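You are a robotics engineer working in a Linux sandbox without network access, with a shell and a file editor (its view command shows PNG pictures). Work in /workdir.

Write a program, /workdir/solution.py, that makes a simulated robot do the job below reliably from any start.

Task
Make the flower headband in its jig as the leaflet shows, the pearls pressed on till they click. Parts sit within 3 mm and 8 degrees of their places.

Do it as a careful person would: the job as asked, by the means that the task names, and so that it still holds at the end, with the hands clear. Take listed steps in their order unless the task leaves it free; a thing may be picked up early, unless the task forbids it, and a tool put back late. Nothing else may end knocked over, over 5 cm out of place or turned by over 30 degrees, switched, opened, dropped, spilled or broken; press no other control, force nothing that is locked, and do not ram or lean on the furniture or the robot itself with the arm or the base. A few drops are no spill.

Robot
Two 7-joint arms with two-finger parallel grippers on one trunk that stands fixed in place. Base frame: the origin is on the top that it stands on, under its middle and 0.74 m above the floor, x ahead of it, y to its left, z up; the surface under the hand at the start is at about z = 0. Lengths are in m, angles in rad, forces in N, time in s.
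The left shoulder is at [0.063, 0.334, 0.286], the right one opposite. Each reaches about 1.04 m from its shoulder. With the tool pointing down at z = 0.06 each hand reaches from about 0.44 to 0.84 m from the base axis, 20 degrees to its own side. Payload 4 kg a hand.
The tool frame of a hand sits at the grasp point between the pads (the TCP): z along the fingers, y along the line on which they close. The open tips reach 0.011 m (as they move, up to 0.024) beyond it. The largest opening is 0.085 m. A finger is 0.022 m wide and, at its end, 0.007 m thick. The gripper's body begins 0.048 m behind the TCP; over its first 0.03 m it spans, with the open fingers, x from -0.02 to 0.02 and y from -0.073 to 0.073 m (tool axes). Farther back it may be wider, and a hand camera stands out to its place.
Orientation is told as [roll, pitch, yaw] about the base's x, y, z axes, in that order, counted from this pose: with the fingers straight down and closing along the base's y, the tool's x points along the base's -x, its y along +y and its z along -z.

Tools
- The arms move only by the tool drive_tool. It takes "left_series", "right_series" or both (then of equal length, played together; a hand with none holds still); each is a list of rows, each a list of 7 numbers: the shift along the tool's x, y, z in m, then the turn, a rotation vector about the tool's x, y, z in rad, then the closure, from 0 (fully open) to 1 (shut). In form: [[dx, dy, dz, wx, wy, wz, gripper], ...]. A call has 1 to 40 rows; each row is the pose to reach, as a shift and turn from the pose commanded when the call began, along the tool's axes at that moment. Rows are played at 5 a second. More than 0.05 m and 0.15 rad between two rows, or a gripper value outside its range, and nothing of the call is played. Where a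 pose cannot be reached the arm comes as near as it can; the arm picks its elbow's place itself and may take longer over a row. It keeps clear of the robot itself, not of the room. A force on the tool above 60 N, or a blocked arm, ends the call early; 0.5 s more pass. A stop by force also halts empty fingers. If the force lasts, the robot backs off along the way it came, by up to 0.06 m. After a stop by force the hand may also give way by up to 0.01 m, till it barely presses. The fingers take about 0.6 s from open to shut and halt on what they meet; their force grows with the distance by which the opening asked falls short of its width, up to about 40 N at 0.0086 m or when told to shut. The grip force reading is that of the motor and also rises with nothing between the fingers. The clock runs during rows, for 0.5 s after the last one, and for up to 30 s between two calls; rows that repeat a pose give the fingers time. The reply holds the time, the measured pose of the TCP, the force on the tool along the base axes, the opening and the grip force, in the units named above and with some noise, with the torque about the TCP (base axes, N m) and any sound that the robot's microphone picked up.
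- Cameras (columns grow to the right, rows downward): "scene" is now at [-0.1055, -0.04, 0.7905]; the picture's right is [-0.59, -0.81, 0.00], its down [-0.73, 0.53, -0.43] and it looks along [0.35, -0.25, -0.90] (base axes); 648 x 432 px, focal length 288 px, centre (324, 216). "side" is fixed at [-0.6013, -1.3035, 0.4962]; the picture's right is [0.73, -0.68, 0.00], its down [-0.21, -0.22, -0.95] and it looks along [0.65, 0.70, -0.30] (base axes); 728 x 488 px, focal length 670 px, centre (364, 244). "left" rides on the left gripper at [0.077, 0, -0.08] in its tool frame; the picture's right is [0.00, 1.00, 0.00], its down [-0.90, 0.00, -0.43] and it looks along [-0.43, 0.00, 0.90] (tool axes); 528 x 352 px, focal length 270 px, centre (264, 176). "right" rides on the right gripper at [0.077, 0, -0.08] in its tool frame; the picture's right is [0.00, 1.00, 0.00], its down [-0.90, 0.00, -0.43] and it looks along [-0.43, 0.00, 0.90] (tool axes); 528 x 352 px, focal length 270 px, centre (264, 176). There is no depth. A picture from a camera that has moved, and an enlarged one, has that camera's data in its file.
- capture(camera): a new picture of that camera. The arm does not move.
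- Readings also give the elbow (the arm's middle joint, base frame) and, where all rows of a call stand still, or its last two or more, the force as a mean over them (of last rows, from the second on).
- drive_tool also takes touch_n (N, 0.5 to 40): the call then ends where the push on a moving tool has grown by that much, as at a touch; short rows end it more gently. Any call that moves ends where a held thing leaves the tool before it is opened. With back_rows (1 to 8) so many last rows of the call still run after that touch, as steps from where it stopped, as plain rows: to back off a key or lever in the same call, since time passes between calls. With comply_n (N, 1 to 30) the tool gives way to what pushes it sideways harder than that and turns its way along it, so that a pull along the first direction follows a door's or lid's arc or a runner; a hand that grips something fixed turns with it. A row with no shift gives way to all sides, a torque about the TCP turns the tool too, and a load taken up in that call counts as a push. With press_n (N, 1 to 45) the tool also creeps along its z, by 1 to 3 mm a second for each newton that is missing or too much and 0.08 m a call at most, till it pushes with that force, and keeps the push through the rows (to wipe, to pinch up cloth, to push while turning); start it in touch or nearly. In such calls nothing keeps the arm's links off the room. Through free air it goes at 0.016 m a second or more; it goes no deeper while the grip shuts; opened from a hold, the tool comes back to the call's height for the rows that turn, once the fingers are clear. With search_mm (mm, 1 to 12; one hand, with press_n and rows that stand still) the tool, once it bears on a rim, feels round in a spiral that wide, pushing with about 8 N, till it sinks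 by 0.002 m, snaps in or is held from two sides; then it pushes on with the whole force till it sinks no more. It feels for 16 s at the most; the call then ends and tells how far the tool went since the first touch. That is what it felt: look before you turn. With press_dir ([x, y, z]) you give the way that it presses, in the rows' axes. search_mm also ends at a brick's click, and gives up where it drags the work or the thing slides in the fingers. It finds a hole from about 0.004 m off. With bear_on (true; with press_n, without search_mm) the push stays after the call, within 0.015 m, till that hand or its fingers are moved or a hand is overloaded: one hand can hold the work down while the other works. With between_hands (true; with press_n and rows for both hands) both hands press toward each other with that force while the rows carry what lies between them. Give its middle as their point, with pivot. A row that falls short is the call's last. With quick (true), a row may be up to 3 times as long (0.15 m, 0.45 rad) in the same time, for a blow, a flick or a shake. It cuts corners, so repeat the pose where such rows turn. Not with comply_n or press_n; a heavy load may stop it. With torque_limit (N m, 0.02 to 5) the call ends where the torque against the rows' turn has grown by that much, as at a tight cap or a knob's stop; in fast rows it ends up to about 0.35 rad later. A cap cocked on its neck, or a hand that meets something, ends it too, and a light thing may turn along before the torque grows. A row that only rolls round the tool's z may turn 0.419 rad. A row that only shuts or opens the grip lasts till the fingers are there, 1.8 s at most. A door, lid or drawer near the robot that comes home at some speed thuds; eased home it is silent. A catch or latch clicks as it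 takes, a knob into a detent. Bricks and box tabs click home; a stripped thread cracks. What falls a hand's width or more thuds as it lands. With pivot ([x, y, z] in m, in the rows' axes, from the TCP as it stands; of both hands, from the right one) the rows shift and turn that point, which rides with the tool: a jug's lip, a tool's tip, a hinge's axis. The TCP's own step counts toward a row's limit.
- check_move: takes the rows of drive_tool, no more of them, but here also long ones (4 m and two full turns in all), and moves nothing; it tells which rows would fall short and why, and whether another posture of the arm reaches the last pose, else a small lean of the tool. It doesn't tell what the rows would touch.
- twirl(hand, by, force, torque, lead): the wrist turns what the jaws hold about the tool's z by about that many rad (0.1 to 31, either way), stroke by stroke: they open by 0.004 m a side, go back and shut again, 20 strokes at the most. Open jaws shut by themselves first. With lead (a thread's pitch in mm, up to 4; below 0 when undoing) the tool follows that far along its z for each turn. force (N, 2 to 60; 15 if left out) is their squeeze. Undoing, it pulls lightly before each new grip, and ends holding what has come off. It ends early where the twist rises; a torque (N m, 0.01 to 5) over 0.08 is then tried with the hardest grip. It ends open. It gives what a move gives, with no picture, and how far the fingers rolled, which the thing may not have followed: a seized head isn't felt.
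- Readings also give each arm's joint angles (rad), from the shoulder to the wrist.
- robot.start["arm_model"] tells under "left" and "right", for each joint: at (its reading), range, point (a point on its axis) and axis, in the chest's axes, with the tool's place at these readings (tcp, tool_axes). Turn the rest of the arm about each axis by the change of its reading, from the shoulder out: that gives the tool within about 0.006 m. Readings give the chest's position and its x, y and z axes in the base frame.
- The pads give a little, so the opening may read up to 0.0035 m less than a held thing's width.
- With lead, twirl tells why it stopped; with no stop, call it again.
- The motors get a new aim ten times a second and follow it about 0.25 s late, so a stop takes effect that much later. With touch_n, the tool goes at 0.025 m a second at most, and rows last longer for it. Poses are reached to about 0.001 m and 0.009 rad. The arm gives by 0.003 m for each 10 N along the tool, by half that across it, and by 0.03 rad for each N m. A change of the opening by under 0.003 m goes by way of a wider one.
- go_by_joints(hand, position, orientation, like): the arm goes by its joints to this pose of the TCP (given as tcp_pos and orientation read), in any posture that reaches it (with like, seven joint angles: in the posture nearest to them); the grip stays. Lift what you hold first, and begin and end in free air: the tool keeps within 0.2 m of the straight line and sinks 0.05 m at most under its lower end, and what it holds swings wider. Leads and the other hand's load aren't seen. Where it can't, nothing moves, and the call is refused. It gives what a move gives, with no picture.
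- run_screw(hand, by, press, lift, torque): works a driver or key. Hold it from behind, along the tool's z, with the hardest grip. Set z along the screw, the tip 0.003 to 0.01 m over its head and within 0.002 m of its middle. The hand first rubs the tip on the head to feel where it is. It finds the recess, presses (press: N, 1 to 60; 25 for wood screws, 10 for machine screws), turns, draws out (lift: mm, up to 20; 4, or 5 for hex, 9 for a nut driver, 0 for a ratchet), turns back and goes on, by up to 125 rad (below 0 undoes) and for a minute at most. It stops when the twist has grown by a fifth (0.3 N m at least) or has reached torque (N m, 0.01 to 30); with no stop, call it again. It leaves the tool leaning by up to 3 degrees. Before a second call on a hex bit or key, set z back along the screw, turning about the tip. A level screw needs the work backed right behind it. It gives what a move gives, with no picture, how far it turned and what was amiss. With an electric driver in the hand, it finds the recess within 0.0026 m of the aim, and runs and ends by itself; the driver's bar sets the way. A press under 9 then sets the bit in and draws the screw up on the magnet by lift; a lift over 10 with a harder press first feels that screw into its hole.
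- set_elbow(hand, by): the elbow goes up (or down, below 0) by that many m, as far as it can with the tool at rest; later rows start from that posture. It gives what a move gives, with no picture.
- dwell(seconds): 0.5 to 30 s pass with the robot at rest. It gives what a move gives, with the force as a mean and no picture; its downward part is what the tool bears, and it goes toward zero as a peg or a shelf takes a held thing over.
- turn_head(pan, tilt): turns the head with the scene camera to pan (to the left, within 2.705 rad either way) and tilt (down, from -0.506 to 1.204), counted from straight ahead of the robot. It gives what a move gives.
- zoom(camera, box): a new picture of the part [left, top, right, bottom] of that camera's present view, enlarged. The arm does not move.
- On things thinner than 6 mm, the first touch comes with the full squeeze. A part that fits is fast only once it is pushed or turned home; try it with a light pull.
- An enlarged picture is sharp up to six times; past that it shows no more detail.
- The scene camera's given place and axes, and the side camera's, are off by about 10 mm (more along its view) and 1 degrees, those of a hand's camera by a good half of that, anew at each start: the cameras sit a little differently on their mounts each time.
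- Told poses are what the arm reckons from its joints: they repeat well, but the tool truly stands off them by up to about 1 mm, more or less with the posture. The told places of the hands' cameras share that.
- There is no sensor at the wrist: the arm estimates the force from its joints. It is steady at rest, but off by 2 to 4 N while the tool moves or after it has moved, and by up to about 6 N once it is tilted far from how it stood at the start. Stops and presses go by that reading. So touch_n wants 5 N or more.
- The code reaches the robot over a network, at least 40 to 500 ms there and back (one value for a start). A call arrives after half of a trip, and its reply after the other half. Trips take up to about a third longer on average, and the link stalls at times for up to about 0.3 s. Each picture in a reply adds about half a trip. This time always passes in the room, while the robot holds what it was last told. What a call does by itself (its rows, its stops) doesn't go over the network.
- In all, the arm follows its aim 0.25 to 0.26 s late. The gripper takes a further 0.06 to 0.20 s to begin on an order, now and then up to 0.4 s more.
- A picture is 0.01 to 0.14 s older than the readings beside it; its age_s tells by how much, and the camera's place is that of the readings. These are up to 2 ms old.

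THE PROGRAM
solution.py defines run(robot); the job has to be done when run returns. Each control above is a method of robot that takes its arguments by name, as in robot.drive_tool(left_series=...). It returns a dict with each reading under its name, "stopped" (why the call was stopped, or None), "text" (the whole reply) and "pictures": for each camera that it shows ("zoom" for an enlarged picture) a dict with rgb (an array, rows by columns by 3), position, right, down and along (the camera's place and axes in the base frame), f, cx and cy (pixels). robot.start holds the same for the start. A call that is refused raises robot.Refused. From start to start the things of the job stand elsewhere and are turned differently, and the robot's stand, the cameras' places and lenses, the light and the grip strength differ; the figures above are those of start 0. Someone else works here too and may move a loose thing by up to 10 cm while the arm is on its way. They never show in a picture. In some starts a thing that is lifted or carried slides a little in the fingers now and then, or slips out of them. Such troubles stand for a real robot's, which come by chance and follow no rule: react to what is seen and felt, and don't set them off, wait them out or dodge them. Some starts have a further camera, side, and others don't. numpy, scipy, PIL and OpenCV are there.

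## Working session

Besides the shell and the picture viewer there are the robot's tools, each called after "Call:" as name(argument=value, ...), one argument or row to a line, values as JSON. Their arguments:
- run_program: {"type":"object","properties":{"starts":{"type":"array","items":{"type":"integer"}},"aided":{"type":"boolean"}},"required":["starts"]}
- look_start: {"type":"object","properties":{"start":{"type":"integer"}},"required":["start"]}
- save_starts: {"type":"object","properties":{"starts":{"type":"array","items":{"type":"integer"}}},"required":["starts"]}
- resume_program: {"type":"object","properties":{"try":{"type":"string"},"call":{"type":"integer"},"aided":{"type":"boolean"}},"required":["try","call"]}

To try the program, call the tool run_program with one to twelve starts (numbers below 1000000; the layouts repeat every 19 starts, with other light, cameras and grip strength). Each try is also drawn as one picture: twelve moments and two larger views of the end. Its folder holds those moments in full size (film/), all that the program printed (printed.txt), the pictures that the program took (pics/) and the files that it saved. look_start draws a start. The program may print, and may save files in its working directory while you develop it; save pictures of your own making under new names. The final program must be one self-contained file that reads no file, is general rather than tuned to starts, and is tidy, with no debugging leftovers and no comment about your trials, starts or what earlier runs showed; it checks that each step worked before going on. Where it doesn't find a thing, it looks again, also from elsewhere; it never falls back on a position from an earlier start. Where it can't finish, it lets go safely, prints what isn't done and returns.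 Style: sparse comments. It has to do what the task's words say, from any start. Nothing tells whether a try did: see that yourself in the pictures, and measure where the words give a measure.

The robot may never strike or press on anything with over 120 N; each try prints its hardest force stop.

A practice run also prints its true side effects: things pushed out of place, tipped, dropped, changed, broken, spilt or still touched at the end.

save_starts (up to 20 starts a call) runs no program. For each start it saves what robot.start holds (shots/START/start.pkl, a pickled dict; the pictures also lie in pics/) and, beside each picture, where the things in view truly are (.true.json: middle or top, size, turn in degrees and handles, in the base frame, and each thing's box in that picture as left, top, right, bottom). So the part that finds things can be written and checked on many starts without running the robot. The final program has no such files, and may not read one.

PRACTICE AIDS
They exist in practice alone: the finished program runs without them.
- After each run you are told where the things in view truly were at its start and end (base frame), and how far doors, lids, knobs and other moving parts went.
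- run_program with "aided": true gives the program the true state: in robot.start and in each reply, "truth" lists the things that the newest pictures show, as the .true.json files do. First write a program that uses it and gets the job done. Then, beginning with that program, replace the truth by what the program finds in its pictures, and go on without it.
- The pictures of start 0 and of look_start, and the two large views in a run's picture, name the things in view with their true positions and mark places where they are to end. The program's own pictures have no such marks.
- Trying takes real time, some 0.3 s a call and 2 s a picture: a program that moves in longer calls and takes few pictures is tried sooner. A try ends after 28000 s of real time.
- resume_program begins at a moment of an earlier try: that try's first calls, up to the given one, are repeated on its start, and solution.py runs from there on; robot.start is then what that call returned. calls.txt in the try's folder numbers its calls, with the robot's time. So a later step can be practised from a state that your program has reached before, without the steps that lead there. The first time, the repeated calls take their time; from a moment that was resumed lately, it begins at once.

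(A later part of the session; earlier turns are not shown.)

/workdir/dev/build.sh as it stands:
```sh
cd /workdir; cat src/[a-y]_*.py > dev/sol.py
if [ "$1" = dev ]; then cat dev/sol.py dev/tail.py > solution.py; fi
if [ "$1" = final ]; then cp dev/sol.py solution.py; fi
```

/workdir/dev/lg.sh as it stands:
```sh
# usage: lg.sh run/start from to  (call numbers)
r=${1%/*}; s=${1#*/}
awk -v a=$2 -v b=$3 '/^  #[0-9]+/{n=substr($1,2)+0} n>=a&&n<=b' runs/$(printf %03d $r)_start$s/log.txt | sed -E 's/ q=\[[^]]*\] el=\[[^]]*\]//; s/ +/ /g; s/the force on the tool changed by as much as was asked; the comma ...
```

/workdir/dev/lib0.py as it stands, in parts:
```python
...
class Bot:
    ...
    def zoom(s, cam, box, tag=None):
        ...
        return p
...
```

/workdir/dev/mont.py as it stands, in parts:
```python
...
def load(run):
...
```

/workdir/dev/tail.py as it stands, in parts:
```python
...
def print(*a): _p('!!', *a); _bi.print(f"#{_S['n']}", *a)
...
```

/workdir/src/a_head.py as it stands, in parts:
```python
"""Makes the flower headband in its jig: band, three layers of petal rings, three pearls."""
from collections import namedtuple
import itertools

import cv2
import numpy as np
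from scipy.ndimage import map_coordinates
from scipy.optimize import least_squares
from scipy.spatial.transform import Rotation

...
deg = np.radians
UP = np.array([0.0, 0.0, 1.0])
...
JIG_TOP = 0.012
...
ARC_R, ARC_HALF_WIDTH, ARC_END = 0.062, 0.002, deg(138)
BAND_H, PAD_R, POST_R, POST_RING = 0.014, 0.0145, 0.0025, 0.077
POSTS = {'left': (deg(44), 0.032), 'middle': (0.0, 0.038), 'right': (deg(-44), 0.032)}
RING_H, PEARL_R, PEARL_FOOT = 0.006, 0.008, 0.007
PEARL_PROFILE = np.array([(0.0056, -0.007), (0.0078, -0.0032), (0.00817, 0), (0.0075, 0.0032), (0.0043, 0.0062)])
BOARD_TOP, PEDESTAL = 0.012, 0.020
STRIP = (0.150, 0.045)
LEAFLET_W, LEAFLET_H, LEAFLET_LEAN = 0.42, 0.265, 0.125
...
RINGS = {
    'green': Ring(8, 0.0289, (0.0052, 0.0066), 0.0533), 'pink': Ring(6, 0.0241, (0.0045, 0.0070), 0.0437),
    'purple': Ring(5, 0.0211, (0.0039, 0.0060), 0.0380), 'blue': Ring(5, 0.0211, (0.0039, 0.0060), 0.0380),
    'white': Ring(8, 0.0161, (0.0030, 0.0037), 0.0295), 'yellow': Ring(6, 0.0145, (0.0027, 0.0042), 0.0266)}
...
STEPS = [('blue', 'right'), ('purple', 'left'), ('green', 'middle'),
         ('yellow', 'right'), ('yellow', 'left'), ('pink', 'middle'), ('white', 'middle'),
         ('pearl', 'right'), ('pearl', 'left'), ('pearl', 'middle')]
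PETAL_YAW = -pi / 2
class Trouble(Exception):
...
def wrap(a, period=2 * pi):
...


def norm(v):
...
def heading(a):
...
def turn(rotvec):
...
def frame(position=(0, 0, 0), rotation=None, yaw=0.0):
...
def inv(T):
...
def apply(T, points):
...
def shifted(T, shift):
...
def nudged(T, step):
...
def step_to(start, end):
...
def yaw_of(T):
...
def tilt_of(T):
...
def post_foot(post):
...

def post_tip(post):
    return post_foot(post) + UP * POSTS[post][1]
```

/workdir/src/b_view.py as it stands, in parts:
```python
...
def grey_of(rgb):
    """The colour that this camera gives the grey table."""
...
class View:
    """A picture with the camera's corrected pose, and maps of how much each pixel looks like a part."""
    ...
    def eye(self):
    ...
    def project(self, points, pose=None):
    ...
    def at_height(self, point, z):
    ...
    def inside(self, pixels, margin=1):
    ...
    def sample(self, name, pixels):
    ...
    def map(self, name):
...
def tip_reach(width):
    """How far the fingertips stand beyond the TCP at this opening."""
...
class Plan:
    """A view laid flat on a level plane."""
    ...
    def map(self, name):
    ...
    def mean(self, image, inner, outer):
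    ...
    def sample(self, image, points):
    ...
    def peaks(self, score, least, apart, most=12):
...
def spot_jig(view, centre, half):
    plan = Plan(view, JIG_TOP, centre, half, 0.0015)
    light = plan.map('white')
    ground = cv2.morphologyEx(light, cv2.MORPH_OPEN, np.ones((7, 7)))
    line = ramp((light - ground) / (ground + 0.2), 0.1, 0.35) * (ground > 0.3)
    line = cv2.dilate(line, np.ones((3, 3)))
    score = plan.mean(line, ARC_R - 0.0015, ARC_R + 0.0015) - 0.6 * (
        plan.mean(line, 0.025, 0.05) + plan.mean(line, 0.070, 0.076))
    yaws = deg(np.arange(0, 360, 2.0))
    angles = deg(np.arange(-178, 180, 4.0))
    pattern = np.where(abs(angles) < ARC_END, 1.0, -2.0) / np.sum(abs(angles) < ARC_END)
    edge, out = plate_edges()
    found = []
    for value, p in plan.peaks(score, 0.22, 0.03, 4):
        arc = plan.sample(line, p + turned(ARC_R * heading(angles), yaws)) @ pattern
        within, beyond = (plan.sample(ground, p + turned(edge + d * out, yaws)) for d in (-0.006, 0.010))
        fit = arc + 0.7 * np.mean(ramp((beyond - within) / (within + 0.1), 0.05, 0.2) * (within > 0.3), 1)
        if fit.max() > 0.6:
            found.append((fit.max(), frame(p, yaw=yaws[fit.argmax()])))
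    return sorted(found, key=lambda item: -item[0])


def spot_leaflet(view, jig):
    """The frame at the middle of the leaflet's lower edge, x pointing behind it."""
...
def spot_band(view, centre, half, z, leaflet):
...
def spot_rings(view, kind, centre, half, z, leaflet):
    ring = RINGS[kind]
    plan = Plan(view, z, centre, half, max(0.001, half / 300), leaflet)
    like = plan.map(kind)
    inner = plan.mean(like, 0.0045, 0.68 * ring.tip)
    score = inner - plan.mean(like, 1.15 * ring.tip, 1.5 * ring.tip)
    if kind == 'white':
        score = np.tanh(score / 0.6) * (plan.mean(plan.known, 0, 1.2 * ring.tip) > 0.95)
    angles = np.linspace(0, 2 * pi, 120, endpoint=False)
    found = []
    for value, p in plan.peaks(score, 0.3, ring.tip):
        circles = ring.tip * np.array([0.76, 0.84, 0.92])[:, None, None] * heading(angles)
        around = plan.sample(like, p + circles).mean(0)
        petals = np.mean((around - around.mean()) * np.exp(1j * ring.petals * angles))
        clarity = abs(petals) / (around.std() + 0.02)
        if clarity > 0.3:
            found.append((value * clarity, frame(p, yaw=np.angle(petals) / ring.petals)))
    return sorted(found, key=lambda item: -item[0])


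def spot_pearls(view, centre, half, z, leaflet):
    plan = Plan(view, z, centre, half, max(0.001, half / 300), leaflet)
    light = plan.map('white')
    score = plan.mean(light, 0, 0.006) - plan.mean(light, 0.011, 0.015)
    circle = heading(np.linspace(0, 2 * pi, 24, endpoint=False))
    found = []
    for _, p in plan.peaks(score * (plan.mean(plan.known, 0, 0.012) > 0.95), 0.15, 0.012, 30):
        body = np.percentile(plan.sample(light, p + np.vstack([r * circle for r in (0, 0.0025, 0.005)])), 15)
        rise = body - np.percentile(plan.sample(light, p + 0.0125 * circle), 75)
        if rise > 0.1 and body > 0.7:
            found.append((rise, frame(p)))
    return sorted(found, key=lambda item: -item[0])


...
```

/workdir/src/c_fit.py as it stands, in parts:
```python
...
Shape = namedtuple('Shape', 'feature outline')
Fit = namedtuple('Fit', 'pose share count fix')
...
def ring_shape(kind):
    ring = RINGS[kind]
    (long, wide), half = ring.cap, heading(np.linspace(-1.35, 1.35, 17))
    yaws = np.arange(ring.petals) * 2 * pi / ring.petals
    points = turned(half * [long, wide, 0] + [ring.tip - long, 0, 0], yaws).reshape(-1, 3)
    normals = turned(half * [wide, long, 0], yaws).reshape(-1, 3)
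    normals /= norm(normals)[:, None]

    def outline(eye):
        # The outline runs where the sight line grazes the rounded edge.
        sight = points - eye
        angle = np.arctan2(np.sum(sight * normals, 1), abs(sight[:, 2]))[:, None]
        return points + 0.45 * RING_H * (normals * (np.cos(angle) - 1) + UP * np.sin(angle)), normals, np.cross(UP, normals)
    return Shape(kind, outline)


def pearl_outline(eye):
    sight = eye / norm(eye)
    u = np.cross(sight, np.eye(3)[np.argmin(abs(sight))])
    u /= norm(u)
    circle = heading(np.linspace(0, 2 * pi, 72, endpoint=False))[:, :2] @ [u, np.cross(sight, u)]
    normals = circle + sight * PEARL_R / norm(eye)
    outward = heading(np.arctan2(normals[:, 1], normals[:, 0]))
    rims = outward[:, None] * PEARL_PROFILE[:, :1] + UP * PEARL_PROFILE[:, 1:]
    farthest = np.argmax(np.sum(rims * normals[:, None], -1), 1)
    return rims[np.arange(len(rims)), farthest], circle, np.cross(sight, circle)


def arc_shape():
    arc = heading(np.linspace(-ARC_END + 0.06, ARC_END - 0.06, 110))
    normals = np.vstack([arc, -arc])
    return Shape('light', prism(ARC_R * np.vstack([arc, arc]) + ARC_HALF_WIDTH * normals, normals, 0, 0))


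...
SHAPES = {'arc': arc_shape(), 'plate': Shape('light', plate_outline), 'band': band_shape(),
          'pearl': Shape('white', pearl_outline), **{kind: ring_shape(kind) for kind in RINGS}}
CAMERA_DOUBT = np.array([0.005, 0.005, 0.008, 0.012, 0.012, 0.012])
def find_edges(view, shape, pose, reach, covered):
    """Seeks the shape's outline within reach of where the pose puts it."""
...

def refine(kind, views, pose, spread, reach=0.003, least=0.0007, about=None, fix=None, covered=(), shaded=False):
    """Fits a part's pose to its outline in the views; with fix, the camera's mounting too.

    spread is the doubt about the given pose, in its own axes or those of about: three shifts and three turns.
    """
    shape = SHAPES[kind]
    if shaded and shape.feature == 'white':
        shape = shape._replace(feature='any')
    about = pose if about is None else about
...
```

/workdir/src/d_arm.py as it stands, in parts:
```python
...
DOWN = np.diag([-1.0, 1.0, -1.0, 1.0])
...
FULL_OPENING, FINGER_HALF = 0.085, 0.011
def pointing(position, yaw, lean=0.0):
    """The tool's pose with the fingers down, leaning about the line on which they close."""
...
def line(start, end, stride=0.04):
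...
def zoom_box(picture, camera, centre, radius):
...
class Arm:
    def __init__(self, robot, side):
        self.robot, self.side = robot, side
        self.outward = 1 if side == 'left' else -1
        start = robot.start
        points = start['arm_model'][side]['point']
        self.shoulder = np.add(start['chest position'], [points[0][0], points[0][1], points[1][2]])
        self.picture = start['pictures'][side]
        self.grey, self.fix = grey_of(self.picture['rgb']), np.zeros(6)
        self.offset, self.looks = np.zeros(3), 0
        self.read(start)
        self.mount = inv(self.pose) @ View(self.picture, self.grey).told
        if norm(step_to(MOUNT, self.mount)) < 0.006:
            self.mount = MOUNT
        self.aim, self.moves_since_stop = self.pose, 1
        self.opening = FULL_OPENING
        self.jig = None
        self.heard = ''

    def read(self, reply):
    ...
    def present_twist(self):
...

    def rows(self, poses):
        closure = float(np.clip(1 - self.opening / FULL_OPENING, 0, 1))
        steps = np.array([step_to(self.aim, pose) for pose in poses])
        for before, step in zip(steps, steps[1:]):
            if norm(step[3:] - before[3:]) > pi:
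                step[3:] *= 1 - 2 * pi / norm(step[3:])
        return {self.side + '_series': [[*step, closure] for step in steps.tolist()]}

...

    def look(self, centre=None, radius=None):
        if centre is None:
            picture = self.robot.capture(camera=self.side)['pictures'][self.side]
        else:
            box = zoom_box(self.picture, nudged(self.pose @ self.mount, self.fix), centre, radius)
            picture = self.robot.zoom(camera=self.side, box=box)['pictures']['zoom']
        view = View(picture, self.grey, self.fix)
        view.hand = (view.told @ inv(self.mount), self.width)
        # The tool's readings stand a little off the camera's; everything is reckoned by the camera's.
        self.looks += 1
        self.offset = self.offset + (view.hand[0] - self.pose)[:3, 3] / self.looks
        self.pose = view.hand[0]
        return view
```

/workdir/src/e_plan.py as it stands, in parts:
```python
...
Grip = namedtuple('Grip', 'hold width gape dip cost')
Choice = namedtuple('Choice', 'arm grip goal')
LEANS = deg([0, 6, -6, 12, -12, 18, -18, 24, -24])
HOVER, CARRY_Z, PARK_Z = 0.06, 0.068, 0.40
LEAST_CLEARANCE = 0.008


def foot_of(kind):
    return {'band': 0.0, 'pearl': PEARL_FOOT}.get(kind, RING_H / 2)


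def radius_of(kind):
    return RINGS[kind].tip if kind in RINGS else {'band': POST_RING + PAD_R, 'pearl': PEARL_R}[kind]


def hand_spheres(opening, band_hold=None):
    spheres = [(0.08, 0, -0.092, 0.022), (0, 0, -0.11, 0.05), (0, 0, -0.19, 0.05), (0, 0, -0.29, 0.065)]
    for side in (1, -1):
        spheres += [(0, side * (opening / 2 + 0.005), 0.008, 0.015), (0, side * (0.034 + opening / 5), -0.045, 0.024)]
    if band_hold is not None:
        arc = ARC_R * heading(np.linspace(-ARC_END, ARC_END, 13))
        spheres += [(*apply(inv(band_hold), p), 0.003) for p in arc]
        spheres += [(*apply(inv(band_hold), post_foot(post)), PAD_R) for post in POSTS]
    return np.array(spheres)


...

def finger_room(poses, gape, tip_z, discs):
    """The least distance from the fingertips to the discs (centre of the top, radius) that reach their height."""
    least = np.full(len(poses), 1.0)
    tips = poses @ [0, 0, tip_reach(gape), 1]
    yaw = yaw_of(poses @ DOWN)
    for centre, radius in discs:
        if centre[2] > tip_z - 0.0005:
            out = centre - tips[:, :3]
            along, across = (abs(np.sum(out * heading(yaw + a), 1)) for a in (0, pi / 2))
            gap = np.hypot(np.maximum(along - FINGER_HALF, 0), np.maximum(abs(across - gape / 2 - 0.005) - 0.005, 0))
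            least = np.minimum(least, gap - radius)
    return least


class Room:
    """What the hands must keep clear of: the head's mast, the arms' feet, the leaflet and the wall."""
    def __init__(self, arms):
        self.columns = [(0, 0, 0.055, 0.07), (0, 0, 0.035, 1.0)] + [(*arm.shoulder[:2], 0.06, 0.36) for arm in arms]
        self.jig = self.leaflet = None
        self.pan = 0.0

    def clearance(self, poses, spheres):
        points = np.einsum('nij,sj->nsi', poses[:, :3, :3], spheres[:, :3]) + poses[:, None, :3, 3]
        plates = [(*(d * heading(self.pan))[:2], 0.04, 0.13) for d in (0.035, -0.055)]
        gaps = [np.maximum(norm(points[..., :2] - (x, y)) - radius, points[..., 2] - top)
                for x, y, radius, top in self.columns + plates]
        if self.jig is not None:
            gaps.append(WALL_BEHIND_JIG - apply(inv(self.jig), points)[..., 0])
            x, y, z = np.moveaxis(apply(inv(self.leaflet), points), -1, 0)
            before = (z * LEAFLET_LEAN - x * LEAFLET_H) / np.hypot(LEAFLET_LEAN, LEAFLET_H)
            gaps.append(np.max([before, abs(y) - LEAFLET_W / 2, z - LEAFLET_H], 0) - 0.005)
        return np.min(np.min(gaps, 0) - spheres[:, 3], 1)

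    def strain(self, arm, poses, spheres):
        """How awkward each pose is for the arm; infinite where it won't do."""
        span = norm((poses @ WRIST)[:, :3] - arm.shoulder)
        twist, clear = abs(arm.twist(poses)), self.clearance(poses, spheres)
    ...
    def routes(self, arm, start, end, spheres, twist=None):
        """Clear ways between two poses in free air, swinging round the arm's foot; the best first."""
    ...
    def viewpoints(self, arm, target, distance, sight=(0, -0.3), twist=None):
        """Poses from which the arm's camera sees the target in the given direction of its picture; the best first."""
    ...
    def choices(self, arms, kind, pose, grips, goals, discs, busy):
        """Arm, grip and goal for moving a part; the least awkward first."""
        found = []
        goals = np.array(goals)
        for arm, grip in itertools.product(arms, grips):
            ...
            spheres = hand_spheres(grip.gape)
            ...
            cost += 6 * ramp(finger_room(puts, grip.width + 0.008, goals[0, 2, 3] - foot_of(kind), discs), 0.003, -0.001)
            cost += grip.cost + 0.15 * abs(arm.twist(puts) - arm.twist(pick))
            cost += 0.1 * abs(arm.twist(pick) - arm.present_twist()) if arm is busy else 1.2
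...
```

```bash
cd /workdir && python3 - <<'E'
import json,glob
seen={}
for f in glob.glob('shots/*/pics/*.true.json'):
    for t in json.load(open(f))['things']:
        seen.setdefault(t['name'],set()).add((tuple(t.get('size',())),t.get('centre',[0,0,0])[2]))
for k,v in seen.items(): print(k,sorted(v)[:4])
E
sh dev/lg.sh 13/0 40 62 200 | grep -v 'err=\|check'; sh dev/lg.sh 13/9 345 362 200 | grep -v 'err=\|check'
```

```text
headband [((0.136, 0.139, 0.038), 0.019)]
leaf ring [((0.056, 0.053, 0.006), 0.023)]
large petal ring [((0.046, 0.044, 0.006), 0.023)]
small petal ring [((0.028, 0.026, 0.006), 0.023), ((0.031, 0.029, 0.006), 0.023)]
medium petal ring [((0.04, 0.038, 0.006), 0.023)]
snap pearl [((0.016, 0.016, 0.014), 0.027)]
leaflet [((0.42, 0.193, 0.265), 0.133)]
pearl board [((0.15, 0.045, 0.024), 0.012)]
petal board [((0.19, 0.2, 0.025), 0.013)]
screw finial [((0.019, 0.019, 0.02), 0.03)]
barrel bead [((0.015, 0.015, 0.016), 0.028)]
round bead [((0.018, 0.018, 0.015), 0.028)]
bead board [((0.15, 0.19, 0.025), 0.013)]
spacer bead [((0.016, 0.016, 0.008), 0.024)]
 #40 pic 14 right inspect
 #41 pic 15 right inspect
 fit10 inspect band x1 p=[ 282.92 -108.35 1.11] yaw=-101.7 d=[-0.15 0.47 -2.89] [0 0. -3.7] share=0.70/240 | truth d=[1.35 1.13 1.11] yaw=168.0 tilt=0
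 plan right lean=0 hold=[ -2.15 -61.46 25.92] w=0.005 twist=21->-137
 #44 t=46.7 r n=5 p=[222.5 -94.4 86.8] w=18.7 F=[-0.2, -1.1, 0.6] 
 #45 pic 16 right pick
 fit11 pick band x1 p=[ 282.16 -108.96 -0.13] yaw=-102.1 d=[ 0.75 -0.62 -1.24] [0 0. -0.35] share=0.72/186 | truth d=[ 0.59 0.52 -0.13] yaw=168.0 tilt=0
 fit12 pick band x2 p=[ 282.39 -109.13 -0.42] yaw=-101.3 d=[ 0.87 -0.37 -1.53] [0 0 0.43] share=0.53/319 | truth d=[ 0.81 0.35 -0.42] yaw=168.0 tilt=0
 fit13 pick band x1 p=[ 282.08 -108.86 0 ] yaw=-102.0 d=[-0.2 -0.35 0 ] [ 0. 0. -0.76] share=0.68/176 | truth d=[ 0.51 0.62 0 ] yaw=168.0 tilt=0
 #46 t=48.4 r n=4 p=[222.7 -94.6 46.1] w=18.7 F=[1.7, -1.3, 1.6] 
 #47 t=50.4 r n=7 p=[222.3 -94.9 25.8] w=18.7 F=[1.8, -1.0, 0.0] {'touch_n': 8} 
 #48 t=51.9 r n=3 p=[222.4 -94.7 25.9] w=4.7 F=[1.2, -1.2, 0.0] 
 #49 t=53.3 r n=4 p=[222.8 -94.7 34.2] w=4.7 F=[0.7, -0.2, 0.5] 
 #50 t=54.7 r n=4 p=[223. -94.6 74.1] w=4.7 F=[1.0, 0.0, -0.8] 
 #51 pic 17 right in_hand
 fit14 in_hand band x1 p=[ 282.11 -109.15 47.72] yaw=-102.5 d=[-0.28 0.03 0 ] [0 0 0.13] share=0.86/90 | truth d=[ 0.54 0.33 -0.28] yaw=168.0 tilt=0
 fit15 in_hand band x1 p=[ 281.63 -109.25 48.22] yaw=-101.9 d=[-1.13 -0.41 -0.49] [0 0.4 -0.42] share=0.81/86 | truth d=[0.06 0.23 0.22] yaw=168.0 tilt=0
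 #53 t=59.9 r n=21 p=[ 307.8 -319.3 74.1] w=4.7 F=[1.0, -0.2, 0.2] 
 #54 t=64.5 r n=20 p=[ 267.2 -536.5 73.3] w=4.7 F=[0.3, 1.1, 0.3] 
 #55 t=65.8 r n=3 p=[ 266.6 -536. 55.3] w=4.7 F=[1.3, -1.0, 0.6] 
 #56 pic 18 right in_hand
 fit16 in_hand band x1 p=[ 269.66 -475.01 30.27] yaw=-0.3 d=[ 0.5 -0.48 0. ] [0. 0. 0.38] share=0.55/59 | truth d=[ 0.66 -1.01 1.27] yaw=-90.0 tilt=0
 fit17 in_hand band x1 p=[ 269.77 -474.49 29.74] yaw=0.1 d=[0.04 0.04 0.53] [0 -0.07 0.01] share=0.73/78 | truth d=[ 0.77 -0.49 0.74] yaw=-90.0 tilt=0
 #57 t=67.0 r n=2 p=[ 267. -536.1 50.5] w=4.7 F=[1.0, -1.9, -0.2] 
 #58 t=69.2 r n=8 p=[ 267.4 -536.6 38.4] w=4.7 F=[0.2, -1.2, 1.2] {'touch_n': 7} 
 #59 t=70.8 r n=3 p=[ 267.4 -536.6 38.4] w=12.7 F=[0.5, -0.9, 1.3] 
 #60 t=72.5 r n=5 p=[ 267.5 -536.1 98.5] w=12.7 F=[0.8, -1.9, -1.0] 
 #62 t=75.4 r n=11 p=[ 297. -446. 147.2] w=84.8 F=[1.0, -1.9, 0.7] 
 #345 t=440.3 r n=6 p=[372.7 97.7 45.8] w=27.6 F=[-0.1, 0.1, 1.8] {'touch_n': 8} 
 #346 t=441.9 r n=3 p=[372.7 97.7 45.9] w=15.6 F=[-0.2, 0.1, 2.3] 
 #347 t=443.4 r n=4 p=[372.6 97.7 53.3] w=15.6 F=[-0.1, 0.0, 1.4] 
 #348 t=444.9 r n=4 p=[372.6 97.5 93.7] w=15.6 F=[-0.4, 0.6, 1.2] 
 #349 pic 96 right in_hand
 fit114 in_hand pearl x1 p=[373.34 98.81 74.89] yaw=0.1 d=[ 0.9 -0.54 0 ] [ 0. 0 -0.] share=0.96/54 | truth d=[ 0.34 0.81 -0.11] yaw=91.0 tilt=0
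 fit115 in_hand pearl x1 p=[373.93 99.03 75.64] yaw=0.1 d=[ 1.52 -0.59 -0.75] [ 0. 0 -0.] share=0.96/53 | truth d=[0.93 1.03 0.64] yaw=91.0 tilt=0
 #351 t=447.5 r n=5 p=[300.8 -29.7 93. ] w=7.3 F=[0.3, 0.7, 1.6] stopped in row 5 (right hand): the held thing left the tool; the commanded pose is now the measured one 
!! pearl: the right hand was stopped on its way; trying again
 #352 t=448.9 r n=3 p=[300.9 -29.6 93. ] w=28.3 F=[0.4, 0.7, 1.6] 
 #353 t=450.8 r n=6 p=[300.4 -30.3 153.2] w=28.3 F=[-2.1, 2.2, 0.3] 
 #355 t=452.9 r n=2 p=[266.7 -38.7 145.3] w=85.3 F=[1.0, 0.5, 1.1] 
 #356 pic 97 right inspect
 #358 t=455.6 r n=6 p=[334.8 140.8 145.3] w=85.3 F=[-1.5, -2.1, 0.6] 
 #359 pic 98 right inspect
 #360 pic 99 right inspect
 fit116 inspect pearl x1 p=[372.75 148.12 29.61] yaw=-0.0 d=[4.25 1.12 9.61] [ 0. 0 -0.] share=1.00/72 | truth d=[-0.25 0.12 2.61] yaw=91.0 tilt=0
 plan right lean=0 hold=[ 0. 0. 18.45] w=0.016 twist=-42->-49
```

```bash
cd /workdir && cp -r src src_v1 && python3 - <<'E'
def sub(f,a,b):
    s=open(f).read(); assert s.count(a)==1,(f,a,s.count(a)); open(f,'w').write(s.replace(a,b))
def between(f,a,b,new):
    s=open(f).read(); i=s.index(a); j=s.index(b,i) if b else len(s); open(f,'w').write(s[:i]+new+s[j:])

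# ---- head
sub('src/a_head.py',"from collections import namedtuple\nimport itertools\n","from collections import namedtuple\nfrom contextlib import suppress\nimport itertools\n")
sub('src/a_head.py',"from scipy.optimize import least_squares\n","")
between('src/a_head.py',"def post_tip(post)",None,'''def foot_of(kind):
    """How far a part's underside lies below the origin of its frame."""
    return {'band': 0.0, 'pearl': PEARL_FOOT}.get(kind, RING_H / 2)


def radius_of(kind):
    return RINGS[kind].tip if kind in RINGS else {'band': POST_RING + PAD_R, 'pearl': PEARL_R}[kind]


def like_turns(kind):
    """The turns about its axis that leave a part looking the same."""
    count = RINGS[kind].petals if kind in RINGS else {'band': 1, 'pearl': 24}[kind]
    return np.arange(count) * 2 * pi / count
''')
between('src/e_plan.py',"def foot_of(kind)","def hand_spheres","")

# ---- fit
between('src/c_fit.py',"def refine(",None,'''def refine(kind, views, pose, spread, reach=0.003, least=0.0007, fix=None, covered=(), shaded=False):
    """Fits a part's pose to its outline in the views; with fix, the camera's mounting too.

    spread is the doubt about the given pose, in its own axes: three shifts and three turns.
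    """
    shape = SHAPES[kind]
    doubt = np.maximum(np.r_[spread, CAMERA_DOUBT if fix is not None else []], 1e-7)
    x = np.r_[np.zeros(6), fix if fix is not None else []] / doubt

    def moved(x):
        return nudged(pose, (x * doubt)[:6])

    def misses(x, edges):
        part, out = moved(x), []
        for view, (local, found, across, _) in zip(views, edges):
            camera = view.pose if fix is None else nudged(view.told, (x * doubt)[6:])
            out.append(np.sum((view.project(apply(part, local), camera) - found) * across, 1))
        return np.concatenate(out)

    for window in [*np.maximum(reach * np.array([1, 0.6, 0.3]), 2 * least), 1.6 * least, least]:
        # A part's own colour tells its outline from others; any change of colour places it more exactly.
        if (window < 2 * least and shape.feature != 'light') or (shaded and shape.feature == 'white'):
            shape = shape._replace(feature='any')
        edges = [find_edges(view, shape, moved(x), window, covered) for view in views]
        trust = np.concatenate([np.full(len(e[0]), min(1, 30 / max(len(e[0]), 1))) for e in edges]) / 1e-4 ** 2
        for scale in (window / 2, window / 3, window / 4, window / 4):
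            miss = misses(x, edges)
            slopes = np.stack([misses(x + 1e-3 * e, edges) - miss for e in np.eye(len(x))], 1) / 1e-3
            weighted = slopes.T * trust / (1 + (miss / scale) ** 2) ** 2
            x = x - np.linalg.solve(weighted @ slopes + np.eye(len(x)), weighted @ miss + x)
        if fix is not None:
            for view in views:
                view.pose = nudged(view.told, (x * doubt)[6:])
    count = int(np.sum(abs(misses(x, edges)) < 0.0004))
    return Fit(moved(x), count / max(sum(e[3] for e in edges), 20), count, (x * doubt)[6:])


def measure(kind, view, pose, reach, covered=(), depth=0.004):
    """The part's pose near the given one, whose height and tilt stand unless the picture speaks against them."""
    turnable = 0.1 * (kind != 'pearl')
    needed = 0.5 if kind == 'band' else 0.68
    yaws = np.array([0, 1, -1]) * like_turns(kind)[1] / 3 if kind in RINGS else [0]
    for shaded, tiltable, yaw in itertools.product((False, True), (0, turnable), yaws):
        fit = refine(kind, [view], pose @ frame(yaw=yaw), [depth] * 3 + [tiltable, tiltable, turnable], reach,
                     covered=covered, shaded=shaded)
        if fit.share > needed:
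            break
    else:
        return None
    close = dict(reach=0, covered=covered, shaded=True)
    free = refine(kind, [view], fit.pose, [depth] * 3 + [turnable] * 3, **close).pose
    gap = inv(pose) @ free
    if tilt_of(gap) * radius_of(kind) > 0.002:
        return free
    gap = frame(gap[:3, 3], yaw=yaw_of(gap))
    if abs(gap[2, 3]) > (0.002 if kind == 'pearl' else 0.0015):
        return refine(kind, [view], pose @ gap, [0.002] * 3 + [0, 0, turnable], **close).pose
    gap[2, 3] = 0
    return refine(kind, [view], pose @ gap, [0.002, 0.002, 0, 0, 0, turnable], **close).pose


def pearl_posture(views, centres):
    """How a pearl is turned, from the way its outlines depart from circles."""
    tilts, yaws = (a.ravel() for a in np.meshgrid(deg(np.arange(0, 181, 5.0)), deg(np.arange(0, 360, 5.0))))
    axes = np.sin(tilts)[:, None] * heading(yaws) + np.cos(tilts)[:, None] * UP
    cost = 0
    for view, centre in zip(views, centres):
        local, found, across, _ = find_edges(view, SHAPES['ball'], frame(centre), 0.0018, ())
        radii = norm(local) + np.sum((found - view.project(centre + local)) * across, 1)
        normals = local / norm(local)[:, None]
        rise = (normals @ axes.T)[..., None]
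        miss = radii[:, None] - np.max(np.sqrt(np.maximum(1 - rise ** 2, 0)) * PEARL_PROFILE[:, 0] + rise * PEARL_PROFILE[:, 1], -1)
        shifts = np.c_[normals, np.ones(len(normals))]
        miss -= shifts @ np.linalg.pinv(shifts, 1e-3) @ miss
        cost = cost + np.log1p((miss / 0.00015) ** 2).sum(0)
    best = np.argmin(cost)
    return turn(UP * yaws[best]) @ turn([0, tilts[best], 0])
''')
between('src/c_fit.py',"def pearl_outline(eye)","def arc_shape",'''def ball_outline(eye):
    sight = eye / norm(eye)
    u = np.cross(sight, np.eye(3)[np.argmin(abs(sight))])
    u /= norm(u)
    circle = heading(np.linspace(0, 2 * pi, 72, endpoint=False))[:, :2] @ [u, np.cross(sight, u)]
    return PEARL_R * (circle + sight * PEARL_R / norm(eye)), circle, np.cross(sight, circle)


def pearl_outline(eye):
    on_ball, normals, tangents = ball_outline(eye)
    outward = heading(np.arctan2(on_ball[:, 1], on_ball[:, 0]))
    rims = outward[:, None] * PEARL_PROFILE[:, :1] + UP * PEARL_PROFILE[:, 1:]
    farthest = np.argmax(np.sum(rims * on_ball[:, None], -1), 1)
    return rims[np.arange(len(rims)), farthest], normals, tangents


''')
sub('src/c_fit.py',"          'pearl': Shape('white', pearl_outline), **{","          'pearl': Shape('white', pearl_outline), 'ball': Shape('any', ball_outline),\n          **{")
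sub('src/c_fit.py',"    yaws = np.arange(ring.petals) * 2 * pi / ring.petals\n","    yaws = like_turns(kind)\n")

# ---- arm
sub('src/d_arm.py',"""        self.aim, self.moves_since_stop = self.pose, 1
        self.opening = FULL_OPENING
        self.jig = None
""","""        self.aim = self.pose
        self.opening = FULL_OPENING
        self.jig = self.grip = self.held = None
""")
between('src/d_arm.py',"    def rows(self, poses)","    def look(self",'''    def rows(self, poses, short=True):
        closure = float(np.clip(1 - self.opening / FULL_OPENING, 0, 1))
        rows = [np.zeros(6)]
        for step in (step_to(self.aim, pose) for pose in poses):
            if norm(step[3:] - rows[-1][3:]) > pi:
                step[3:] *= 1 - 2 * pi / norm(step[3:])
            gap = step - rows[-1]
            count = int(short * max(norm(gap[:3]) / 0.049, norm(gap[3:]) / 0.147)) + 1
            rows += list(np.linspace(rows[-1], step, count + 1)[1:])
        return {self.side + '_series': [[*row.tolist(), closure] for row in rows[1:]]}

    def can_follow(self, poses):
        picks = np.unique(np.linspace(0, len(poses) - 1, 40).round().astype(int))
        try:
            reply = self.robot.check_move(**self.rows([poses[i] for i in picks], short=False))
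        except self.robot.Refused:
            return False
        return 'every row is in reach' in reply['text']

    def drive(self, poses, **options):
        """Plays the poses and tells whether the tool got to the last one."""
        for part in np.array_split(np.array(poses), (len(poses) + 19) // 20):
            way = (part[-1] - self.aim)[:3, 3]
            reply = self.robot.drive_tool(**self.rows(part), **options)
            self.read(reply)
            self.heard += str(reply.get('heard', ''))
            miss = step_to(part[-1], self.pose)
            arrived = not reply['stopped'] and 'press_n' not in options and norm(miss[:3]) < 0.008 and norm(miss[3:]) < 0.04
            if arrived:
                # Rows count from the commanded pose, which isn't told: each free move corrects the guess at it.
                self.aim = nudged(part[-1], 0.6 * miss * (not options and norm(way) > 0.003))
            elif 'touch_n' in options and 'on the line' in str(reply['stopped']):
                self.aim = shifted(part[-1], way * ((self.pose - part[-1])[:3, 3] @ way) / (way @ way))
            else:
                self.aim = self.pose
            if self.held is not None and not self.is_holding():
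                raise Trouble('it slipped out of the fingers')
            if not arrived:
                return False
        return True

    def go(self, pose, stride=0.04, **options):
        return self.drive(line(self.aim, pose, stride) + [pose], **options)

    def rise(self, by, stride=0.015, **options):
        return self.go(shifted(self.aim, UP * by), stride, **options)

    def set_opening(self, opening):
        self.opening = min(opening, FULL_OPENING)
        self.drive([self.aim] * 3)

    def is_holding(self):
        return abs(self.width - self.grip.width) < 0.0035

    def take(self, grip):
        """Closes on a part that lies as the grip expects."""
        self.grip = grip
        self.set_opening(grip.width - 0.009)
        if not self.is_holding():
            self.set_opening(grip.gape)
            raise Trouble('the fingers did not get it')
        self.held = inv(grip.hold)

    def let_go(self):
        self.held = None
        self.set_opening(self.grip.width + 0.008)

''')

# ---- plan
between('src/e_plan.py',"def hand_spheres","def finger_room",'''def hand_spheres(opening, band=None):
    """The hand, and the band if it holds it in this pose, as spheres in the tool's frame."""
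    spheres = list(BODY)
    for side in (1, -1):
        spheres += [(0, side * (opening / 2 + 0.005), 0.008, 0.015), (0, side * (0.034 + opening / 5), -0.045, 0.024)]
    if band is not None:
        spheres += [(*apply(band, p), 0.003) for p in ARC_R * heading(np.linspace(-ARC_END, ARC_END, 13))]
        spheres += [(*apply(band, post_foot(post)), PAD_R) for post in POSTS]
    return np.array(spheres)


def grips_for(kind, room_below):
    """Ways to hold a part, each with the tool's pose in the part's frame and the fingertips' dip below its foot."""
    if kind == 'band':
        centre, deepest = BAND_H / 2, -0.0015
        spots = [((ARC_R - 0.0005) * heading(a), a + pi / 2 + flip, 0.005, 0.019, 0.25 if abs(a) < 0.5 else 0)
                 for a in deg([-92, -81, -70, -22, 22, 70, 81, 92]) for flip in (0, pi)]
    elif kind == 'pearl':
        centre, deepest = 0.0, -0.001
        spots = [(np.zeros(3), a, 2 * PEARL_R, 2 * PEARL_R + 0.012, 0) for a in like_turns(kind)]
    else:
        centre, deepest = 0.0, min(0.0055, room_below - 0.0012)
        across = RINGS[kind].across
        spots = [(np.zeros(3), a, across, across + 0.012, 0) for a in np.arange(0, 2 * pi - 0.1, FLATS)]
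    grips = []
    for (point, yaw, width, gape, cost), lean in itertools.product(spots, LEANS):
        slant = abs(np.sin(lean))
        # A thin grip moves toward the fingertips' lower corner when the tool leans.
        aside = 0.005 * np.sign(lean) if kind != 'band' and deepest < 0 else 0.0
        corner = (FINGER_HALF - abs(aside)) * slant
        dip = min(deepest, 0.002 + corner)
        depth = (centre + foot_of(kind) + dip - corner) / np.cos(lean)
        hold = pointing(point + UP * centre, yaw, lean) @ frame([aside, 0, depth - tip_reach(width)])
        grips.append(Grip(hold, width, gape, dip, cost + (8 * slant if deepest < 0.002 else 0) * slant))
    return grips


''')
sub('src/e_plan.py',"LEAST_CLEARANCE = 0.008\n","""LEAST_CLEARANCE = 0.008
FLATS = deg(36)
BODY = [(0.08, 0, -0.092, 0.022), (0, 0, -0.11, 0.05), (0, 0, -0.19, 0.05), (0, 0, -0.29, 0.065)]
""")
sub('src/e_plan.py',"""            gaps.append(np.max([before, abs(y) - LEAFLET_W / 2, z - LEAFLET_H], 0) - 0.005)
""","""            gaps.append(np.max([before, abs(y) - LEAFLET_W / 2, z - LEAFLET_H], 0) - 0.005)
            # Only the fingers may come near the table and the flowers.
            flowers = np.min([norm((points - apply(self.jig, post_foot(post)))[..., :2]) for post in POSTS], 0)
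            above = np.minimum(z - 0.025, np.maximum(flowers - 0.02, z - 0.055))
            gaps.append(np.where(np.arange(len(spheres)) < len(BODY), above, 1))
""")
sub('src/e_plan.py',"""        self.pan = 0.0
""","""        self.pan = 0.0
        self.failed = []
""")
sub('src/e_plan.py',"""            cost += grip.cost + 0.15""","""            cost += 3 * sum(norm((pick[0] - T)[:3, 3]) < 0.015 and abs(pick[0, :3, 1] @ T[:3, 1]) > 0.9 for T in self.failed)
            cost += grip.cost + 0.15""")

# ---- view
between('src/b_view.py',"        circles = ring.tip * np.array([0.76","    return sorted(found, key=lambda item: -item[0])\n\n\ndef spot_pearls",'''        around = plan.sample(like, p + ring.tip * np.linspace(0.72, 1.08, 10)[:, None, None] * heading(angles))
        around = (around[:-2] + around[1:-1] + around[2:]) / 3
        petals = np.mean(around * np.exp(1j * ring.petals * angles), 1)
        clarity = abs(petals) / (around.std(1) + 0.04)
        if clarity.max() > 0.25:
            found.append((value * clarity.max(), frame(p, yaw=np.angle(petals[clarity.argmax()]) / ring.petals)))
''')
between('src/b_view.py',"def spot_pearls(",None,'''def strip_outlines(view, centre, half, leaflet):
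    """The narrow wooden strip on which the pearls come."""
    plan = Plan(view, BOARD_TOP, centre, half, 0.002, leaflet)
    wood = cv2.morphologyEx((plan.map('wood') > 0.5).astype(np.uint8), cv2.MORPH_CLOSE, np.ones((5, 5)))
    outlines = [cv2.convexHull(plan.points[outline[:, 0, 1], outline[:, 0, 0], :2].astype(np.float32))
                for outline in cv2.findContours(wood, cv2.RETR_EXTERNAL, cv2.CHAIN_APPROX_SIMPLE)[0]]
    return [outline for outline in outlines if np.all(abs(np.sort(cv2.minAreaRect(outline)[1])[::-1] - STRIP) < (0.02, 0.016))]


def spot_pearls(view, centre, half, z, leaflet):
    plan = Plan(view, z, centre, half, max(0.001, half / 300), leaflet)
    light = plan.map('white')
    score = plan.mean(light, 0, 0.006) - plan.mean(light, 0.011, 0.015)
    circle = heading(np.linspace(0, 2 * pi, 24, endpoint=False))
    strips = strip_outlines(view, centre, half + 0.1, leaflet)
    found = []
    for _, p in plan.peaks(score * (plan.mean(plan.known, 0, 0.012) > 0.95), 0.15, 0.012, 60):
        body = np.percentile(plan.sample(light, p + np.vstack([r * circle for r in (0, 0.0025, 0.005)])), 15)
        rise = body - np.percentile(plan.sample(light, p + 0.0125 * circle), 75)
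        if rise > 0.1 and body > 0.7:
            on_strip = any(cv2.pointPolygonTest(strip, p[:2].tolist(), True) > -0.008 for strip in strips)
            found.append((rise + 3 * on_strip, frame(p)))
    return sorted(found, key=lambda item: -item[0])
''')
E
cat > src/f_job.py <<'E'


# ---------------------------------------------------------------- the job

Placed = namedtuple('Placed', 'kind post place')
SIGHTS = [(0.27, (0, -0.2)), (0.21, (0.4, -0.28)), (0.28, (-0.4, -0.05)),
          (0.19, (0, -0.22)), (0.27, (0.35, 0)), (0.21, (-0.4, -0.28))]
SPARE_SPOT = np.array([-0.008, 0, 0])
TIP_OVER = deg(55)


def resting(kind, pose):
    """The pose set level on the table, a board or a pedestal, if it is that near one."""
    for height in np.array([0, BOARD_TOP, PEDESTAL]) + foot_of(kind):
        if abs(pose[2, 3] - height) < 0.002 and tilt_of(pose) < 0.03:
            return frame([*pose[:2, 3], height], yaw=yaw_of(pose))
    return pose


def carrying(kind, pose):
    return frame([*pose[:2, 3], CARRY_Z + foot_of(kind) - 0.02 * (kind == 'band')], pose[:3, :3])


def sits_right(kind, off):
    """Whether a part with this pose in the frame of its place is well within what the job allows."""
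    if kind == 'band':
        marks = np.array([post_foot(post) for post in POSTS] + [(-ARC_R, 0, 0)])
        return norm(apply(off, marks) - marks).max() < 0.0015
    return abs(off[2, 3]) < 0.0025 and (kind == 'pearl' or (tilt_of(off) < deg(6) and abs(yaw_of(off)) < deg(4)))


class Job:
    def __init__(self, robot):
        self.robot = robot
        self.arms = [Arm(robot, side) for side in ('left', 'right')]
        self.room = Room(self.arms)
        self.room.pan = robot.start['head pan, tilt'][0]
        self.busy = None
        self.scene = robot.start['pictures']['scene']
        self.scene_grey, self.scene_fix = grey_of(self.scene['rgb']), np.zeros(6)
        self.todo, self.made = [('band', 'jig')] + STEPS, []
        self.leads, self.dismissed = {kind: [] for kind, _ in self.todo}, []
        self.board_yaw = None

    def make(self):
        self.survey()
        while self.todo:
            self.do_step(*self.todo[0])
            self.todo.pop(0)
        self.check_all()

    def survey(self):
        self.find_jig()
        for arm in self.arms:
            self.park(arm)
        whole, tiles = self.scene_view(), list(self.scene_tiles())
        seen = self.find_jig(whole)
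        for arm in sorted(self.arms, key=lambda arm: -norm(arm.shoulder - seen[:3, 3])):
            self.calibrate(arm)
        if not self.able_arms():
            raise Trouble('neither hand got a good look at the jig')
        self.scene_fix = step_to(whole.told, self.room.jig @ inv(seen) @ whole.told)
        for view, centre in tiles:
            view.pose = nudged(view.told, self.scene_fix)
            self.note(view, centre, 0.25)

    def able_arms(self):
        return [arm for arm in self.arms if arm.jig is not None]

    # ---- getting about

    def travel(self, arm, pose, band=None):
        if self.busy not in (None, arm):
            self.park(self.busy)
        self.busy = arm
        spheres = hand_spheres(max(arm.opening, arm.width), band)
        for route in self.room.routes(arm, arm.aim, pose, spheres, arm.present_twist())[:5]:
            if arm.can_follow(route):
                if not arm.drive(route + [pose]):
                    raise Trouble(f'the {arm.side} hand was stopped on its way')
                return True
        return False

    def park(self, arm):
        self.busy = None
        twist = np.clip(arm.present_twist(), -1.2, 1.2)
        for bearing in arm.outward * deg([110, 80, 50, 20, -10, -25, -40]):
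            pose = pointing([*(arm.shoulder + 0.29 * heading(bearing))[:2], PARK_Z], bearing + twist + pi)
            if self.room.clearance(pose[None], hand_spheres(FULL_OPENING))[0] > 0.03 and self.travel(arm, pose):
                break
        self.busy = None

    def go_see(self, arm, target, distance, **wishes):
        arm.opening = FULL_OPENING
        return any(self.travel(arm, pose) for _, pose in self.room.viewpoints(arm, target, distance, **wishes)[:8])

    # ---- the jig and the cameras

    def scene_view(self, centre=None):
        if centre is not None:
            self.room.pan = float(np.arctan2(centre[1], centre[0]))
            self.robot.turn_head(pan=self.room.pan, tilt=float(min(np.arctan2(0.79, norm(centre[:2]) + 0.1), 1.2)))
        self.scene = self.robot.capture(camera='scene')['pictures']['scene']
        return View(self.scene, self.scene_grey, self.scene_fix)

    def scene_tiles(self):
        for y in (-0.3, 0, 0.3):
            centre = apply(self.room.jig, [-0.02, y, 0])
            view = View(self.scene, self.scene_grey, self.scene_fix)
            if not view.inside(view.project(centre), 70):
                view = self.scene_view(centre)
            picture = self.robot.zoom(camera='scene', box=zoom_box(self.scene, view.pose, centre, 0.24))['pictures']['zoom']
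            yield View(picture, self.scene_grey, self.scene_fix), centre

    def jig_views(self, first):
        yield first or View(self.scene, self.scene_grey)
        for arm in self.arms:
            bearing = arm.bearing(arm.aim)
            self.travel(arm, pointing([*(arm.shoulder + 0.29 * heading(bearing))[:2], PARK_Z], bearing + pi))
            self.busy = None
        for y in (0, -0.4, 0.4):
            yield self.scene_view(np.array([0.3, y, 0]))
        for arm in self.arms:
            yield arm.look()

    def find_jig(self, first=None):
        for view in self.jig_views(first):
            for _, jig in spot_jig(view, (0.3, 0), 0.8):
                score, leaflet = spot_leaflet(view, jig)
                if score > 0.5:
                    self.room.jig, self.room.leaflet = jig, leaflet
                    return jig
        raise Trouble('the jig and its leaflet were not found')

    def calibrate(self, arm):
        """Finds where the arm's camera really sits, from views of the jig's white line all round."""
        jig, views = self.room.jig, []
        if norm((jig[:3, 3] - arm.shoulder)[:2]) > 0.8:
            return
        for twist, (distance, sight) in zip(np.copysign(1, arm.present_twist()) * np.linspace(2.1, -2.1, 6), SIGHTS):
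            if not self.go_see(arm, jig[:3, 3], distance, sight=sight, twist=twist):
                continue
            if not views:
                view = arm.look()
                found = [pose for _, pose in spot_jig(view, jig[:3, 3], 0.16) if abs(yaw_of(inv(jig) @ pose)) < 0.3]
                if not found:
                    continue
                jig = found[0]
            views.append(arm.look(jig[:3, 3], 0.11))
            fit = refine('arc', views, jig, [0.02, 0.02, 0, 0, 0, 0], 0.012, fix=arm.fix)
            jig, arm.fix = fit.pose, fit.fix
        if len(views) < 3:
            return
        yaw = yaw_of(refine('plate', views, jig, [0.002, 0.002, 0, 0, 0, 0.1], 0.008, least=0.003).pose)
        fit = refine('arc', views, frame(jig[:3, 3], yaw=yaw), [0.02, 0.02, 0, 0, 0, 0], 0.002, fix=arm.fix)
        if fit.share > 0.5:
            arm.jig, arm.fix = fit.pose, fit.fix
            self.room.leaflet = fit.pose @ inv(self.room.jig) @ self.room.leaflet
            self.room.jig = fit.pose

    # ---- finding the parts

    def spot(self, kind, view, centre, half):
        leaflet = self.room.leaflet
        if kind == 'band':
            found = spot_band(view, centre, half, 0.004, leaflet)
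        elif kind == 'pearl':
            found = spot_pearls(view, centre, half, PEDESTAL, leaflet)
        else:
            found = spot_rings(view, kind, centre, half, PEDESTAL - 0.003, leaflet)
        known = [point for other, point in self.dismissed if other == kind]
        known += [(self.room.jig @ part.place)[:3, 3] for part in self.made if part.kind == kind]
        return [(score, pose) for score, pose in found
                if np.all(abs(apply(inv(self.room.jig), pose[:3, 3])[:2] - (-0.04, 0)) < (0.3, 0.56))
                and all(norm(view.at_height(pose[:3, 3], point[2]) - point) > 0.012 for point in known)]

    def note(self, view, centre, half):
        """Keeps what the view shows of the parts still wanted; a hand's view counts for more than the head's."""
        for kind in {kind for kind, _ in self.todo}:
            for score, pose in self.spot(kind, view, centre, half):
                self.add_lead(kind, score + (view.hand is not None), pose)

    def drop_leads(self, kind, pose):
        near = [lead for lead in self.leads[kind] if norm((lead[1] - pose)[:2, 3]) < 0.02]
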